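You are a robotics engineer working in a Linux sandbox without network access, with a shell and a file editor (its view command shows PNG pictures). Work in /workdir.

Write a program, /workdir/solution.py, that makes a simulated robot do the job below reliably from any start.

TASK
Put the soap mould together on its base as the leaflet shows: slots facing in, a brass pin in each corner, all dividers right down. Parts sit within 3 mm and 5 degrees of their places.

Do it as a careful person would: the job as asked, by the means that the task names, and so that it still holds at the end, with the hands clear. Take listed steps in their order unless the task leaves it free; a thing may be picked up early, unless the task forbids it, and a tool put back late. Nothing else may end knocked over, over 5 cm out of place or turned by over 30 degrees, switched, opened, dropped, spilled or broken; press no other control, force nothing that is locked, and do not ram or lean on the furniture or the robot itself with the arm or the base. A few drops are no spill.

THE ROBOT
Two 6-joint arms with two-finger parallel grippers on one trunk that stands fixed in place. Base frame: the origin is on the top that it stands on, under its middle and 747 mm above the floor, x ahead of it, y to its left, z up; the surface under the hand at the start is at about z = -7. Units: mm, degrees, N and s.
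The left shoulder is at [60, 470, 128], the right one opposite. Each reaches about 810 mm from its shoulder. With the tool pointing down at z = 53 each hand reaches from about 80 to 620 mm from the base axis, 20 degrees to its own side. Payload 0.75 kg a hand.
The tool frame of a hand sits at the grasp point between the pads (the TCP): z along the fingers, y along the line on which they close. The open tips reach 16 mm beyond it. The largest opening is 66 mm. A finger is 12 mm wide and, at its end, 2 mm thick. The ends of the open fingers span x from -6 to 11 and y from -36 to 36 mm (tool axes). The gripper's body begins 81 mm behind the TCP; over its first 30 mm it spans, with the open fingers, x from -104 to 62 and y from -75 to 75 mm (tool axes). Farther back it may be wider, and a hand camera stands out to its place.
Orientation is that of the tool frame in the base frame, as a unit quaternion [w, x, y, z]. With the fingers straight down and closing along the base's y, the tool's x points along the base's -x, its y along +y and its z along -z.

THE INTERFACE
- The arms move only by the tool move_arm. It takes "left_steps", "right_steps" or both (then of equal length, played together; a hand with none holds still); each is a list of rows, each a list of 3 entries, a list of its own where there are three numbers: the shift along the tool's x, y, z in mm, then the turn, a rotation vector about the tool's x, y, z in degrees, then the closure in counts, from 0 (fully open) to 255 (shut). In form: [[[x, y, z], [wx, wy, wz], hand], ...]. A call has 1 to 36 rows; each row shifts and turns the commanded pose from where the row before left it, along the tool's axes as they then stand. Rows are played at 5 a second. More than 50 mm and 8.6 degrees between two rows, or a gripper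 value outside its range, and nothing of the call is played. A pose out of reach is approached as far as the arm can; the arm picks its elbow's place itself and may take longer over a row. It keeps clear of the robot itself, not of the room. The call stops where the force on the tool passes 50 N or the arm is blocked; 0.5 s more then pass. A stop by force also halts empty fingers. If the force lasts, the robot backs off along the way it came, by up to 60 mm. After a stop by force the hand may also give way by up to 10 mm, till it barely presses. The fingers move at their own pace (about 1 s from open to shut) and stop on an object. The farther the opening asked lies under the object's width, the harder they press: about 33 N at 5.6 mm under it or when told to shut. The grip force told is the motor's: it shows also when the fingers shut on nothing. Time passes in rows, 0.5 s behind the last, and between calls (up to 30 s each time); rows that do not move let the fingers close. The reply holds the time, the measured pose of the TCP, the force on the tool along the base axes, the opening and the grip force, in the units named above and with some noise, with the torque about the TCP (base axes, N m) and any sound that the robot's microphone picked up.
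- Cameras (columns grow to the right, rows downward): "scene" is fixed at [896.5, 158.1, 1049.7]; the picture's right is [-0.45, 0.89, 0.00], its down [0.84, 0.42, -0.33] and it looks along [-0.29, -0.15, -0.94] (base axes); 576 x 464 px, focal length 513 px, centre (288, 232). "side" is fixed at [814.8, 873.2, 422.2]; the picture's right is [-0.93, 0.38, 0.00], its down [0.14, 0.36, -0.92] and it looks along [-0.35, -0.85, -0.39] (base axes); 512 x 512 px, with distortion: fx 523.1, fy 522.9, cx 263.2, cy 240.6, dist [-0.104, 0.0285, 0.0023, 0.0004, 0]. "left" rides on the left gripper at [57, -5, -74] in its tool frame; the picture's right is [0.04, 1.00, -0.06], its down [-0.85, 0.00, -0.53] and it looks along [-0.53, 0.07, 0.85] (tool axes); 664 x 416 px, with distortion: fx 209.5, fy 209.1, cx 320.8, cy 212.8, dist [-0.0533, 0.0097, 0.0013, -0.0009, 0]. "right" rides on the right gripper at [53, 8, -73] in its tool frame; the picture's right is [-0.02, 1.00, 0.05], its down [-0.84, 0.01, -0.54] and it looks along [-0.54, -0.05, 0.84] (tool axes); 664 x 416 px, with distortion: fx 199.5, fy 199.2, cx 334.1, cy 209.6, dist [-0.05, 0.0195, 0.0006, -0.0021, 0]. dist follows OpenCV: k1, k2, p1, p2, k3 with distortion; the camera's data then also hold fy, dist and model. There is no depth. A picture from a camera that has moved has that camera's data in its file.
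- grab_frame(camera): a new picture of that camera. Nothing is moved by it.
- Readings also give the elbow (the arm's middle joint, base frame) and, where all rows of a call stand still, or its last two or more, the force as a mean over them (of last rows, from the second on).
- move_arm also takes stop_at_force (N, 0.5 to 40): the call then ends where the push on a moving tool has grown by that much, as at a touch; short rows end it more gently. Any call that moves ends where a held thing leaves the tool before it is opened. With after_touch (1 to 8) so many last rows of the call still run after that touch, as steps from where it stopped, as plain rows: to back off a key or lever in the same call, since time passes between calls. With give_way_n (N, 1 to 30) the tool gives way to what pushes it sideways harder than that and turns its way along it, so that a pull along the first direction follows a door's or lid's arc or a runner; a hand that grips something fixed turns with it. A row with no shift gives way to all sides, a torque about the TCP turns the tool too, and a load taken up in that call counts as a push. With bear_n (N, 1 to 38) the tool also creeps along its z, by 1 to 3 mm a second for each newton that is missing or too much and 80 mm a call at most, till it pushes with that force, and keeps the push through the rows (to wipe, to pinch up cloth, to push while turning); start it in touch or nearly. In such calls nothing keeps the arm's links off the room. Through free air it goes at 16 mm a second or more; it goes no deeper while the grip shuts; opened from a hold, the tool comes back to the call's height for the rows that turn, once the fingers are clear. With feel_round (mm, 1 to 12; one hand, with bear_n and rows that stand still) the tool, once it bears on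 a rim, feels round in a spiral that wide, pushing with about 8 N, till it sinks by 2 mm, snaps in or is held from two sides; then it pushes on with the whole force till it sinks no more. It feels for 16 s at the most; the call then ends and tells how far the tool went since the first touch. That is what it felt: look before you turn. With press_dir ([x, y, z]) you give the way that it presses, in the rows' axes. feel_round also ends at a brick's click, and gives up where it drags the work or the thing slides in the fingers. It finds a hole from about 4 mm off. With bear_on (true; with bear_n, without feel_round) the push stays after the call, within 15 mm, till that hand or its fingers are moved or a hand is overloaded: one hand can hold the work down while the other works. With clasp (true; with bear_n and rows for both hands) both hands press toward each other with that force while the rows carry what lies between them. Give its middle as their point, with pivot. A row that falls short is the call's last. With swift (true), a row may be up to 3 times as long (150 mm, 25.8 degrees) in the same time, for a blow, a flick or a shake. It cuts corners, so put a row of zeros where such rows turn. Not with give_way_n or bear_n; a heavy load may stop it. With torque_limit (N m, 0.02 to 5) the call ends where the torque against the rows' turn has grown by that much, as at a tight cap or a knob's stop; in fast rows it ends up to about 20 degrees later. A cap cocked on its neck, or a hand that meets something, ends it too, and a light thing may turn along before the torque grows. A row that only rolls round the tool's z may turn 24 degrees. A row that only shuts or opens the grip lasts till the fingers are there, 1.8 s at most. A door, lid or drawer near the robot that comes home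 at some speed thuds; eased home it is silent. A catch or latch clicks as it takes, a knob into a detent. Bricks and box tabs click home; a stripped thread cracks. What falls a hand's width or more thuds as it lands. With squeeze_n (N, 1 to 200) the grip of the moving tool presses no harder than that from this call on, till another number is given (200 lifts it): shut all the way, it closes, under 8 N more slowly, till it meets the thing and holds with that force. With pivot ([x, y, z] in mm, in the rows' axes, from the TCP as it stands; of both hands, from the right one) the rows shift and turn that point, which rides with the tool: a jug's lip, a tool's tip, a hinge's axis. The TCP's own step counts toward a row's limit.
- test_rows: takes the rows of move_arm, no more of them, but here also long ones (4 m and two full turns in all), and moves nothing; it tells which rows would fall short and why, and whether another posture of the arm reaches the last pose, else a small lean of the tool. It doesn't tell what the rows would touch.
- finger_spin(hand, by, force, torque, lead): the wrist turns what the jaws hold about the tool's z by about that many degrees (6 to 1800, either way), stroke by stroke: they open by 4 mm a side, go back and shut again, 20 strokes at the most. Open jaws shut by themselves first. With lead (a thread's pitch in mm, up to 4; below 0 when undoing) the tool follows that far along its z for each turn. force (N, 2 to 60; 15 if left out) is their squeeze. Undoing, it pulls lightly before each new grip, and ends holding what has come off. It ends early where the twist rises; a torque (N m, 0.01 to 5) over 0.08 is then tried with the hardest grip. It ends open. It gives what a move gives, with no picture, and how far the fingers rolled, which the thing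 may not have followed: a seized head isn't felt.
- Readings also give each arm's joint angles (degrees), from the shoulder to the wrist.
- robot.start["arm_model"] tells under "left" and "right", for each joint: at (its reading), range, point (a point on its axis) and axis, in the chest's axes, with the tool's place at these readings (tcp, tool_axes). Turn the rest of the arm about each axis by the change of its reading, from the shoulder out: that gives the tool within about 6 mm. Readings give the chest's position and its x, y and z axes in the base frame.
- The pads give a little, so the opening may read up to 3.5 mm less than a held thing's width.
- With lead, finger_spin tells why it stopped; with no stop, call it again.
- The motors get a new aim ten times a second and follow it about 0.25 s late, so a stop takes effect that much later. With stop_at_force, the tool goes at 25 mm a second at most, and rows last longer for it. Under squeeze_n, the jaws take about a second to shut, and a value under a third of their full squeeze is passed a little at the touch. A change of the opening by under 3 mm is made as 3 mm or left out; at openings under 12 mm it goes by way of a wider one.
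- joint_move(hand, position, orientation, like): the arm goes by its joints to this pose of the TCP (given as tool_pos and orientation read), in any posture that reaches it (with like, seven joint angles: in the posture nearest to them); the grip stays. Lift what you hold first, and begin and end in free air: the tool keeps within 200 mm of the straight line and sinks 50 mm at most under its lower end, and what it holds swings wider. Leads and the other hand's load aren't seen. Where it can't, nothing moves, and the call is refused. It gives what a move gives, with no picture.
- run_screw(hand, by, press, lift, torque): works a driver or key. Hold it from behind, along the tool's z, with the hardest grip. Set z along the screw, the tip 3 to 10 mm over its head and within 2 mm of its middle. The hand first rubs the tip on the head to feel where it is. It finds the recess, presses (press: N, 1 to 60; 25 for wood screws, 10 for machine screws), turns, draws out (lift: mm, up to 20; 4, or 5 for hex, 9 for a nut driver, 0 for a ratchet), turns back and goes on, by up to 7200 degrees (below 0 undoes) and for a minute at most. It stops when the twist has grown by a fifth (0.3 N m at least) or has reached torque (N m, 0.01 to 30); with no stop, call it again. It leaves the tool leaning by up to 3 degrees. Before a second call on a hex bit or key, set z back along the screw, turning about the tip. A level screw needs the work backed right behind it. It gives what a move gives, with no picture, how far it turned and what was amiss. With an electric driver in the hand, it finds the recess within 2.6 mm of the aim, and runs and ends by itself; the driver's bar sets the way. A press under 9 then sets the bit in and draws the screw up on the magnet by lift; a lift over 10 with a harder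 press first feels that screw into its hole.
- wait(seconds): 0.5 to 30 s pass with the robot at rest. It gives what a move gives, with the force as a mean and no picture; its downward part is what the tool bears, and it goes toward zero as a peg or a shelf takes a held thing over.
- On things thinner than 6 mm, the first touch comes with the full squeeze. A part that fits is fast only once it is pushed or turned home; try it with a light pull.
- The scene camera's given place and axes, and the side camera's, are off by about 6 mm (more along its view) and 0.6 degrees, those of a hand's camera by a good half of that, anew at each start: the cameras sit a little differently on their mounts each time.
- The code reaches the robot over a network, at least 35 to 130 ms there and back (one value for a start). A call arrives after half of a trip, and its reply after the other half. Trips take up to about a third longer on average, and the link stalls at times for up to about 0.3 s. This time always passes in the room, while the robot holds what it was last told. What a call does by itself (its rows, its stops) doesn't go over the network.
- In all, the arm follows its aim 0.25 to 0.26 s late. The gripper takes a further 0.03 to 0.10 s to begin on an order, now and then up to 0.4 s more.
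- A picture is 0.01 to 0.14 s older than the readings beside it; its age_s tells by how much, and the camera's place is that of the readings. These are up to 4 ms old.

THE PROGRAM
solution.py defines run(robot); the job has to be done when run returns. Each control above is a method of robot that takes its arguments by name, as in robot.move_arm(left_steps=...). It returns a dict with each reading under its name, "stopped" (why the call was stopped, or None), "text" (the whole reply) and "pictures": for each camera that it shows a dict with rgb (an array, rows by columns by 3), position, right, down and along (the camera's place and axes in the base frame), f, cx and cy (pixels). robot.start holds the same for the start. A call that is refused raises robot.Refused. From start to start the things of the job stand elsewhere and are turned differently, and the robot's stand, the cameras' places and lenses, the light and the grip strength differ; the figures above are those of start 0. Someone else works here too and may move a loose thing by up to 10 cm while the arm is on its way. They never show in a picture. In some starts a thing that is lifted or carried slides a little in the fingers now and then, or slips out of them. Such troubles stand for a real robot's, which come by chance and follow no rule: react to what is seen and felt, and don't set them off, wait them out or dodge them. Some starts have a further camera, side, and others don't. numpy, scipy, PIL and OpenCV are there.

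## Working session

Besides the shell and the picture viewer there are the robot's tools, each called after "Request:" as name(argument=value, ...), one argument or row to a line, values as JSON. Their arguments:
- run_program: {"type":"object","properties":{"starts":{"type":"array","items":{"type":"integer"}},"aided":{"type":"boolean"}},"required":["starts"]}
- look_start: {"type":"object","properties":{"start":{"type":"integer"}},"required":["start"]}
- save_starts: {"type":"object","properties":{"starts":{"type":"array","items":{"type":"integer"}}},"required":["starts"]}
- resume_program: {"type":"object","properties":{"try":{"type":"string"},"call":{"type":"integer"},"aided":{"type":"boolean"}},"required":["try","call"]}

Start 0 reads:
clock: 0.0
left_tool_pos: [364.7, 205.3, 221.8]
left_orientation: [-0.004, 0.001, 1.0, 0.004]
left_ft_force: [-0.5, 0.3, 0.1]
left_torque: [-0.02, -0.02, 0.02]
left_width: 66.0
left_grasp_force: 0.0
left_joint angles: [41.0, 9.0, 0.0, 79.7, 0.0, 91.9, 40.9]
left_elbow: [140.0, 400.9, 414.9]
right_tool_pos: [341.5, -96.1, 250.3]
right_orientation: [-0.005, 0.0, 1.0, -0.007]
right_ft_force: [0.4, 0.1, -0.4]
right_torque: [0.01, 0.01, 0.02]
right_width: 66.0
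right_grasp_force: 0.1
right_joint angles: [53.0, 25.1, 0.0, 50.2, 0.0, 105.7, 53.0]
right_elbow: [169.1, -325.2, 373.9]
chest position: [-0.1, -0.0, 127.8]
chest axes: [[1.0, 0.0, 0.0], [0.0, 1.0, 0.0], [0.0, 0.0, 1.0]]
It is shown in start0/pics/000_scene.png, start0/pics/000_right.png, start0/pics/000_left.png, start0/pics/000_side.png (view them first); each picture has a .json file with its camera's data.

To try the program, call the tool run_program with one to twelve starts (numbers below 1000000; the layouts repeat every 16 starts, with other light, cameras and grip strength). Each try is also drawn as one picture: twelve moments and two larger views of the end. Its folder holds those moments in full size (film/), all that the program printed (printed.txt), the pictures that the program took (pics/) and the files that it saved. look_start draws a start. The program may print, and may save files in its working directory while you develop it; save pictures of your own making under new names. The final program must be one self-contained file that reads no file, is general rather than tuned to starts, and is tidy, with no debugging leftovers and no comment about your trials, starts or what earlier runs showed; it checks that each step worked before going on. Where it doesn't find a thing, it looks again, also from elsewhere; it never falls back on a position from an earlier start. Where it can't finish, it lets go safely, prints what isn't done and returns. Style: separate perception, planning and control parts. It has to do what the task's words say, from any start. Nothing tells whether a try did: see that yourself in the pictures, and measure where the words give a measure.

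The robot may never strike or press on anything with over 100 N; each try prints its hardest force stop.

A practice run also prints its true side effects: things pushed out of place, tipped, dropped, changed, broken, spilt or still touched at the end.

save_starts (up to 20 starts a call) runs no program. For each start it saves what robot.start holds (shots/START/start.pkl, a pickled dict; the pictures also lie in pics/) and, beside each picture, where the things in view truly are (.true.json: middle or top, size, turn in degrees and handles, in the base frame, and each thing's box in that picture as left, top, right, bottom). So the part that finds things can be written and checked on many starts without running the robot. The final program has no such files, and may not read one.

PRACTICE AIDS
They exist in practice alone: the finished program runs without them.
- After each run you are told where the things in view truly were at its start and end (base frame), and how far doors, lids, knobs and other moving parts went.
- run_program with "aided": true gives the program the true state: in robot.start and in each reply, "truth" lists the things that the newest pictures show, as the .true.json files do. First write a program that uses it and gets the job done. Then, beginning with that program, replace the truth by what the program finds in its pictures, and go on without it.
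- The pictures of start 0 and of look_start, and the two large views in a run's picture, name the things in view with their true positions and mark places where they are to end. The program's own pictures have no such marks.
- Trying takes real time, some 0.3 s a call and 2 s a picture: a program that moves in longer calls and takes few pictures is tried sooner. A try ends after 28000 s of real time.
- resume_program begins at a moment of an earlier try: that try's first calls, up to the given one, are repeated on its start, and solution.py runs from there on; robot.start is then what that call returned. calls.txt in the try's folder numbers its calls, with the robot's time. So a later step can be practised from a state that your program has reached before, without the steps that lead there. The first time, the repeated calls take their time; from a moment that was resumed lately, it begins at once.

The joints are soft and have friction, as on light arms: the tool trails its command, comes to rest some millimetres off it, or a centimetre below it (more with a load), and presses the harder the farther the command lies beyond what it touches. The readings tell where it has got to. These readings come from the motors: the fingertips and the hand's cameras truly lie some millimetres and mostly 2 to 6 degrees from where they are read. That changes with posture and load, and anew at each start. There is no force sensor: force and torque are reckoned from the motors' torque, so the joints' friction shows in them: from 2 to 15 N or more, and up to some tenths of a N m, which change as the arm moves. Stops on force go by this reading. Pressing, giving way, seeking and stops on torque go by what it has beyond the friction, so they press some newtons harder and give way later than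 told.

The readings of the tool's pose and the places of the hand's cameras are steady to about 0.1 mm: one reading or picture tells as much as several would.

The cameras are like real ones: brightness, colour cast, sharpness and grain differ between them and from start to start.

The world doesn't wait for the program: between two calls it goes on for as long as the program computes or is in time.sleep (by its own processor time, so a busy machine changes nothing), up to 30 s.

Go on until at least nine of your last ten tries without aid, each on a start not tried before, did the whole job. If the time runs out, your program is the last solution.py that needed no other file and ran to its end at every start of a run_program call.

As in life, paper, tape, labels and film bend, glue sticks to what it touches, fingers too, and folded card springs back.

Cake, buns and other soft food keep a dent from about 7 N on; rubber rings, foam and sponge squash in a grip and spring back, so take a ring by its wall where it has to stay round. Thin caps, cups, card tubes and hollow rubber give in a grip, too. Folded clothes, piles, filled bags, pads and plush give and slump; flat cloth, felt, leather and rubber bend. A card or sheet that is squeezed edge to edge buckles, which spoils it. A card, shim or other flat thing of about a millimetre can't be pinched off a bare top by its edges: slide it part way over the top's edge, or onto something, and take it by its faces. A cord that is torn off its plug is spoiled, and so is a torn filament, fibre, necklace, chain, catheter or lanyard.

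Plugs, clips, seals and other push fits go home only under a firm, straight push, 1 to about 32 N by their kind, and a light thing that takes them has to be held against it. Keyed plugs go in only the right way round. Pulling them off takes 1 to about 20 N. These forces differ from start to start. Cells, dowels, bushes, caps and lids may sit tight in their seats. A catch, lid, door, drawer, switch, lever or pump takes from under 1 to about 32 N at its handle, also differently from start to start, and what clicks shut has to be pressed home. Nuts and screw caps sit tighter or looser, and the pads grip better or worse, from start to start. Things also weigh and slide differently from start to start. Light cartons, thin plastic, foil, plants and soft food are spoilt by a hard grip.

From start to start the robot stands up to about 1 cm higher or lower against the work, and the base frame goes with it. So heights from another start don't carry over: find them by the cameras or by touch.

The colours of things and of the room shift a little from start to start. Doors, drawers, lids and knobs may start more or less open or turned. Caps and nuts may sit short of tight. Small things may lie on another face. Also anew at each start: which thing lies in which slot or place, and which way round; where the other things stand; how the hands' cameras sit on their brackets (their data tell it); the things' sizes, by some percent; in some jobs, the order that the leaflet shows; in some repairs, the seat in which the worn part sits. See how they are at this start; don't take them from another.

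```bash
cd /workdir && ls -laR . | head -50 && cat start0/pics/*.json; nproc; python3 -c "import cv2,scipy,numpy;print(cv2.__version__,scipy.__version__,numpy.__version__)"; python3 --version
```

```text
.:
total 16
drwxr-xr-x  4 agent agent 4096 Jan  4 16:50 .
drwxr-xr-x 22 root  root  4096 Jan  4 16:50 ..
drwxr-xr-x  2 agent agent 4096 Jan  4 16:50 pics
drwxr-xr-x  3 agent agent 4096 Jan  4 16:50 start0

./pics:
total 8
drwxr-xr-x 2 agent agent 4096 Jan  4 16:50 .
drwxr-xr-x 4 agent agent 4096 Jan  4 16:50 ..

./start0:
total 12
drwxr-xr-x 3 agent agent 4096 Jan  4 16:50 .
drwxr-xr-x 4 agent agent 4096 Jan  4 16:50 ..
drwxr-xr-x 2 agent agent 4096 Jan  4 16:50 pics

./start0/pics:
total 1756
drwxr-xr-x 2 agent agent   4096 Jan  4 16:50 .
drwxr-xr-x 3 agent agent   4096 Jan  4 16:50 ..
-rw-r--r-- 1 agent agent    272 Jan  1  1970 000_left.json
-rw-r--r-- 1 agent agent 364558 Jan  1  1970 000_left.png
-rw-r--r-- 1 agent agent    272 Jan  1  1970 000_right.json
-rw-r--r-- 1 agent agent 441401 Jan  1  1970 000_right.png
-rw-r--r-- 1 agent agent    191 Jan  1  1970 000_scene.json
-rw-r--r-- 1 agent agent 504499 Jan  1  1970 000_scene.png
-rw-r--r-- 1 agent agent    269 Jan  1  1970 000_side.json
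-rw-r--r-- 1 agent agent 453511 Jan  1  1970 000_side.png
{"position": [308.5, 200.1, 295.9], "right": [-0.034, 0.9974, 0.0635], "down": [0.8514, -0.0043, 0.5246], "along": [0.5235, 0.072, -0.849], "f": 209.5, "cx": 320.8, "cy": 212.8, "fy": 209.1, "dist": [-0.0533, 0.0097, 0.0013, -0.0009, 0], "model": "radial", "age_s": 0.037}{"position": [290.5, -86.4, 324.3], "right": [0.0225, 0.9977, -0.0647], "down": [0.8491, 0.0152, 0.5281], "along": [0.5278, -0.0667, -0.8467], "f": 199.5, "cx": 334.1, "cy": 209.6, "fy": 199.2, "dist": [-0.05, 0.0195, 0.0006, -0.0021, 0], "model": "radial", "age_s": 0.02}{"position": [896.5, 158.1, 1049.7], "right": [-0.4501, 0.893, 0.0], "down": [0.843, 0.4249, -0.33], "along": [-0.2946, -0.1485, -0.944], "f": 512.6, "cx": 288.0, "cy": 232.0, "age_s": 0.034}{"position": [814.8, 873.2, 422.2], "right": [-0.9264, 0.3765, 0.0], "down": [0.145, 0.3567, -0.9229], "along": [-0.3475, -0.855, -0.385], "f": 523.1, "cx": 263.2, "cy": 240.6, "fy": 522.9, "dist": [-0.104, 0.0285, 0.0023, 0.0004, 0], "model": "radial", "age_s": 0.027}2
4.12.0 1.16.1 2.3.5
Python 3.13.15
```

View /workdir/start0/pics/000_scene.png

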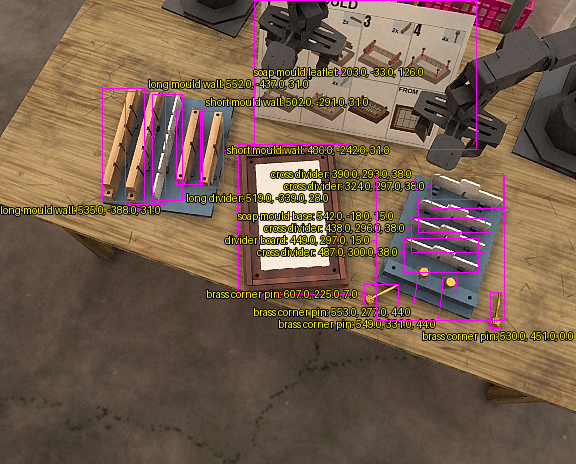

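View /workdir/start0/pics/000_right.png

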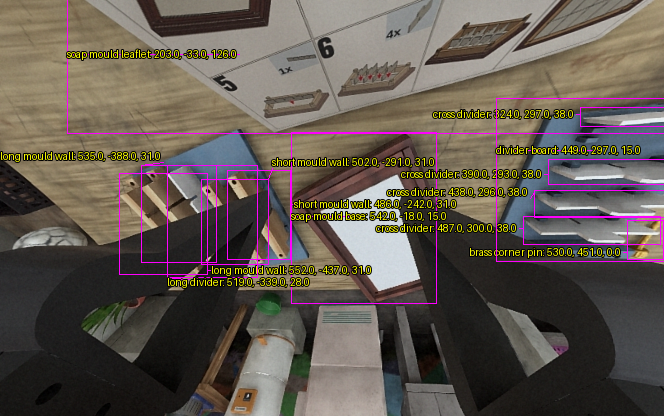

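View /workdir/start0/pics/000_left.png

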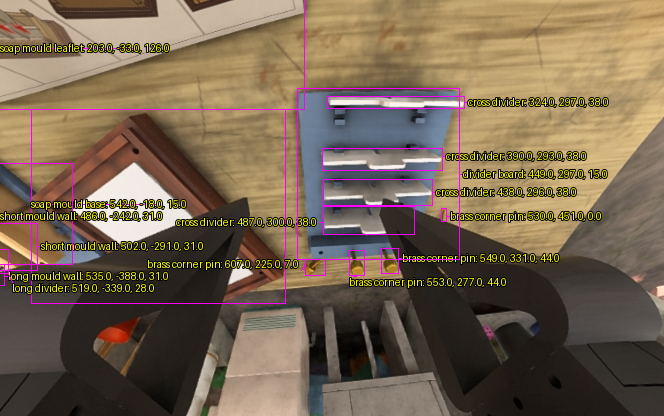

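View /workdir/start0/pics/000_side.png

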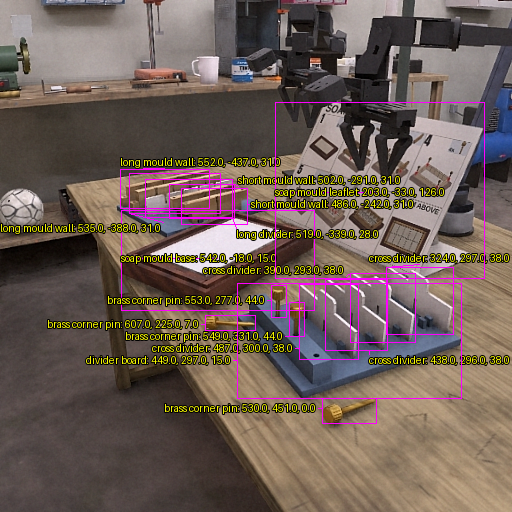

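Request:
save_starts(
  starts=[0,1,2,3,4,5,6,7,8,9,10,11,12,13,14,15],
)

```text
shots/0: start.pkl, pics/000_scene.true.json, pics/000_right.true.json, pics/000_left.true.json, pics/000_side.true.json
shots/1: start.pkl, pics/000_scene.true.json, pics/000_right.true.json, pics/000_left.true.json, pics/000_side.true.json
shots/2: start.pkl, pics/000_scene.true.json, pics/000_right.true.json, pics/000_left.true.json, pics/000_side.true.json
shots/3: start.pkl, pics/000_scene.true.json, pics/000_right.true.json, pics/000_left.true.json, pics/000_side.true.json
shots/4: start.pkl, pics/000_scene.true.json, pics/000_right.true.json, pics/000_left.true.json, pics/000_side.true.json
shots/5: start.pkl, pics/000_scene.true.json, pics/000_right.true.json, pics/000_left.true.json, pics/000_side.true.json
start 6: the simulator could not run this start; take another
shots/7: start.pkl, pics/000_scene.true.json, pics/000_right.true.json, pics/000_left.true.json, pics/000_side.true.json
shots/8: start.pkl, pics/000_scene.true.json, pics/000_right.true.json, pics/000_left.true.json, pics/000_side.true.json
shots/9: start.pkl, pics/000_scene.true.json, pics/000_right.true.json, pics/000_left.true.json, pics/000_side.true.json
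shots/10: start.pkl, pics/000_scene.true.json, pics/000_right.true.json, pics/000_left.true.json, pics/000_side.true.json
shots/11: start.pkl, pics/000_scene.true.json, pics/000_right.true.json, pics/000_left.true.json, pics/000_side.true.json
shots/12: start.pkl, pics/000_scene.true.json, pics/000_right.true.json, pics/000_left.true.json, pics/000_side.true.json
shots/13: start.pkl, pics/000_scene.true.json, pics/000_right.true.json, pics/000_left.true.json, pics/000_side.true.json
start 14: the simulator could not run this start; take another
shots/15: start.pkl, pics/000_scene.true.json, pics/000_right.true.json, pics/000_left.true.json, pics/000_side.true.json
```

```bash
cd /workdir && ls shots/0 shots/0/pics && cat shots/0/pics/000_scene.true.json && python3 -c "
import pickle
d=pickle.load(open('shots/0/start.pkl','rb'))
for k,v in d.items():
    if k!='pictures': print(k,repr(v))
for k,v in d['pictures'].items(): print(k,{a:(b if a!='rgb' else b.shape) for a,b in v.items()})
"
```

```text
shots/0:
pics
start.pkl

shots/0/pics:
000_left.json
000_left.png
000_left.true.json
000_right.json
000_right.png
000_right.true.json
000_scene.json
000_scene.png
000_scene.true.json
000_side.json
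000_side.png
000_side.true.json
{"time_s": 0.0, "things": [{"name": "soap mould base", "centre": [542.0, -18.0, 15.0], "size": [322.0, 215.0, 43.0], "yaw": 31.0, "tilt": 0, "foot_top_z": [-7.0, 36.0], "box": [238, 144, 349, 294]}, {"name": "long mould wall", "centre": [552.0, -437.0, 31.0], "size": [277.0, 17.0, 49.0], "yaw": 19.0, "tilt": 0, "foot_top_z": [6.0, 55.0], "box": [102, 88, 144, 201]}, {"name": "short mould wall", "centre": [502.0, -291.0, 31.0], "size": [176.0, 17.0, 49.0], "yaw": 19.0, "tilt": 0, "foot_top_z": [6.0, 55.0], "box": [176, 109, 202, 184]}, {"name": "long mould wall", "centre": [535.0, -388.0, 31.0], "size": [277.0, 17.0, 49.0], "yaw": 19.0, "tilt": 0, "foot_top_z": [6.0, 55.0], "box": [125, 91, 165, 204]}, {"name": "short mould wall", "centre": [486.0, -242.0, 31.0], "size": [176.0, 17.0, 49.0], "yaw": 19.0, "tilt": 0, "foot_top_z": [6.0, 55.0], "box": [200, 111, 223, 187]}, {"name": "long divider", "centre": [519.0, -339.0, 28.0], "size": [250.0, 4.0, 44.0], "yaw": 19.0, "tilt": 0, "foot_top_z": [6.0, 50.0], "box": [152, 94, 182, 200]}, {"name": "cross divider", "centre": [324.0, 297.0, 38.0], "size": [149.0, 4.0, 63.0], "yaw": -87.0, "tilt": 0, "foot_top_z": [6.0, 69.0], "box": [431, 173, 503, 208]}, {"name": "brass corner pin", "centre": [607.0, 225.0, 7.0], "size": [19.0, 19.0, 76.0], "yaw": -20.0, "tilt": 96, "foot_top_z": [-7.0, 21.0], "box": [364, 284, 398, 305]}, {"name": "cross divider", "centre": [390.0, 293.0, 38.0], "size": [149.0, 4.0, 63.0], "yaw": -86.0, "tilt": 0, "foot_top_z": [6.0, 69.0], "box": [418, 199, 491, 232]}, {"name": "brass corner pin", "centre": [553.0, 277.0, 44.0], "size": [19.0, 19.0, 76.0], "yaw": 94.0, "tilt": 0, "foot_top_z": [6.0, 82.0], "box": [417, 267, 429, 279]}, {"name": "cross divider", "centre": [438.0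, 296.0, 38.0], "size": [149.0, 4.0, 63.0], "yaw": -86.0, "tilt": 0, "foot_top_z": [6.0, 69.0], "box": [411, 218, 485, 252]}, {"name": "brass corner pin", "centre": [549.0, 331.0, 44.0], "size": [19.0, 19.0, 76.0], "yaw": 94.0, "tilt": 0, "foot_top_z": [6.0, 82.0], "box": [442, 277, 456, 289]}, {"name": "cross divider", "centre": [487.0, 300.0, 38.0], "size": [149.0, 4.0, 63.0], "yaw": -86.0, "tilt": 0, "foot_top_z": [6.0, 69.0], "box": [404, 238, 478, 272]}, {"name": "brass corner pin", "centre": [530.0, 451.0, 0.0], "size": [19.0, 19.0, 76.0], "yaw": 97.0, "tilt": 84, "foot_top_z": [-16.0, 16.0], "box": [490, 292, 501, 328]}, {"name": "soap mould leaflet", "centre": [203.0, -33.0, 126.0], "size": [420.0, 193.0, 265.0], "yaw": 104.0, "tilt": 0, "foot_top_z": [-7.0, 259.0], "box": [254, 0, 476, 149]}, {"name": "divider board", "centre": [449.0, 297.0, 15.0], "size": [204.0, 268.0, 43.0], "yaw": 94.0, "tilt": 0, "foot_top_z": [-7.0, 36.0], "box": [376, 175, 504, 320]}]}stopped None
text 'clock: 0.0\nleft_tool_pos: [364.7, 205.3, 221.8]\nleft_orientation: [-0.004, 0.001, 1.0, 0.004]\nleft_ft_force: [-0.5, 0.3, 0.1]\nleft_torque: [-0.02, -0.02, 0.02]\nleft_width: 66.0\nleft_grasp_force: 0.0\nleft_joint angles: [41.0, 9.0, 0.0, 79.7, 0.0, 91.9, 40.9]\nleft_elbow: [140.0, 400.9, 414.9]\nright_tool_pos: [341.5, -96.1, 250.3]\nright_orientation: [-0.005, 0.0, 1.0, -0.007]\nright_ft_force: [0.4, 0.1, -0.4]\nright_torque: [0.01, 0.01, 0.02]\nright_width: 66.0\nright_grasp_force: 0.1\nright_joint angles: [53.0, 25.1, 0.0, 50.2, 0.0, 105.7, 53.0]\nright_elbow: [169.1, -325.2, 373.9]\nchest position: [-0.1, -0.0, 127.8]\nchest axes: [[1.0, 0.0, 0.0], [0.0, 1.0, 0.0], [0.0, 0.0, 1.0]]'
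clock 0.0
left_tool_pos [364.7, 205.3, 221.8]
left_orientation [-0.004, 0.001, 1.0, 0.004]
left_ft_force [-0.5, 0.3, 0.1]
left_torque [-0.02, -0.02, 0.02]
left_width 66.0
left_grasp_force 0.0
left_joint angles [41.0, 9.0, 0.0, 79.7, 0.0, 91.9, 40.9]
left_elbow [140.0, 400.9, 414.9]
right_tool_pos [341.5, -96.1, 250.3]
right_orientation [-0.005, 0.0, 1.0, -0.007]
right_ft_force [0.4, 0.1, -0.4]
right_torque [0.01, 0.01, 0.02]
right_width 66.0
right_grasp_force 0.1
right_joint angles [53.0, 25.1, 0.0, 50.2, 0.0, 105.7, 53.0]
right_elbow [169.1, -325.2, 373.9]
chest position [-0.1, -0.0, 127.8]
chest axes [[1.0, 0.0, 0.0], [0.0, 1.0, 0.0], [0.0, 0.0, 1.0]]
arm_model {'left': {'at': [40.98, 9.04, 0.01, 79.72, -0.01, 91.92, 40.88], 'range': [[-175.0, 175.0], [-104.0, 70.0], [0.0, 0.0], [2.0, 178.0], [-175.0, 175.0], [-105.0, 126.0], [-175.0, 175.0]], 'point': [[60.0, 470.0, -48.0], [60.0, 470.0, 0.0], [60.0, 470.0, 0.0], [140.0, 400.5, 286.9], [291.0, 269.4, 291.2], [366.4, 203.8, 293.4], [365.5, 204.6, 188.7]], 'axis': [[0.0, 0.0, -1.0], [0.6558, 0.7549, 0.0], [0.0, 0.0, 0.0], [0.6558, 0.7549, 0.0], [-0.7548, 0.6557, -0.0215], [0.6558, 0.7549, 0.0001], [0.009, -0.008, 0.9999]], 'slides': [False, False, False, False, False, False, False], 'tcp': [364.7, 205.4, 93.7], 'tool_axes': [[-1.0, 0.0009, 0.0082], [0.001, 1.0, 0.008], [-0.0082, 0.008, -0.9999]]}, 'right': {'at': [53.05, 25.14, 0.0, 50.23, 0.01, 105.68, 53.02], 'range': [[-175.0, 175.0], [-104.0, 70.0], [0.0, 0.0], [2.0, 178.0], [-175.0, 175.0], [-105.0, 126.0], [-175.0, 175.0]], 'point': [[60.0, -470.0, -48.0], [60.0, -470.0, 0.0], [60.0, -470.0, 0.0], [169.0, -325.1, 246.3], [285.3, -170.4, 296.9], [343.5, -93.1, 322.1], [342.4, -94.6, 217.4]], 'axis': [[0.0, 0.0, 1.0], [-0.7991, 0.6012, 0.0], [0.0, 0.0, 0.0], [-0.7991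, 0.6012, 0.0], [0.5816, 0.7732, 0.2527], [-0.7992, 0.6011, 0.0002], [-0.011, -0.0144, -0.9998]], 'slides': [False, False, False, False, False, False, False], 'tcp': [341.4, -96.0, 122.4], 'tool_axes': [[-0.9999, 0.0004, 0.0102], [0.0002, 0.9999, -0.0144], [-0.0102, -0.0144, -0.9998]]}}
scene {'position': array([ 896.5,  158.1, 1049.7]), 'right': array([-0.4501,  0.893 ,  0.    ]), 'down': array([ 0.843 ,  0.4249, -0.33  ]), 'along': array([-0.2946, -0.1485, -0.944 ]), 'f': 512.6, 'cx': 288.0, 'cy': 232.0, 'age_s': 0.034, 'rgb': (464, 576, 3)}
right {'position': array([290.5, -86.4, 324.3]), 'right': array([ 0.0225,  0.9977, -0.0647]), 'down': array([0.8491, 0.0152, 0.5281]), 'along': array([ 0.5278, -0.0667, -0.8467]), 'f': 199.5, 'cx': 334.1, 'cy': 209.6, 'fy': 199.2, 'dist': array([-0.05  ,  0.0195,  0.0006, -0.0021,  0.    ]), 'model': 'radial', 'age_s': 0.02, 'rgb': (416, 664, 3)}
left {'position': array([308.5, 200.1, 295.9]), 'right': array([-0.034 ,  0.9974,  0.0635]), 'down': array([ 0.8514, -0.0043,  0.5246]), 'along': array([ 0.5235,  0.072 , -0.849 ]), 'f': 209.5, 'cx': 320.8, 'cy': 212.8, 'fy': 209.1, 'dist': array([-0.0533,  0.0097,  0.0013, -0.0009,  0.    ]), 'model': 'radial', 'age_s': 0.037, 'rgb': (416, 664, 3)}
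side {'position': array([814.8, 873.2, 422.2]), 'right': array([-0.9264,  0.3765,  0.    ]), 'down': array([ 0.145 ,  0.3567, -0.9229]), 'along': array([-0.3475, -0.855 , -0.385 ]), 'f': 523.1, 'cx': 263.2, 'cy': 240.6, 'fy': 522.9, 'dist': array([-0.104 ,  0.0285,  0.0023,  0.0004,  0.    ]), 'model': 'radial', 'age_s': 0.027, 'rgb': (512, 512, 3)}
```

```bash
cd /workdir && mkdir -p v && python3 -c "
import cv2,numpy as np,os
im=cv2.imread('shots/0/pics/000_scene.png')
cv2.imwrite('v/s0.png',cv2.resize(im[0:340,80:540],None,fx=3.5,fy=3.5,interpolation=cv2.INTER_CUBIC))
im=cv2.imread('shots/0/pics/000_side.png')
cv2.imwrite('v/s0s.png',cv2.resize(im[90:440,100:500],None,fx=3.5,fy=3.5,interpolation=cv2.INTER_CUBIC))
S=[0,1,2,3,4,5,7,8,9,10,11,12,13,15]
ims=[cv2.imread(f'shots/{s}/pics/000_scene.png') for s in S]
print([i.shape for i in ims])
for k in range(0,14,6):
    g=[cv2.resize(i,(576,464)) for i in ims[k:k+6]]
    while len(g)<6: g.append(g[0]*0)
    cv2.imwrite(f'v/sc{k}.png',np.vstack([np.hstack(g[:3]),np.hstack(g[3:])]))
"

```

```text
[(464, 576, 3), (464, 576, 3), (464, 576, 3), (464, 576, 3), (464, 576, 3), (464, 576, 3), (464, 576, 3), (464, 576, 3), (464, 576, 3), (464, 576, 3), (464, 576, 3), (464, 576, 3), (464, 576, 3), (464, 576, 3)]
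```

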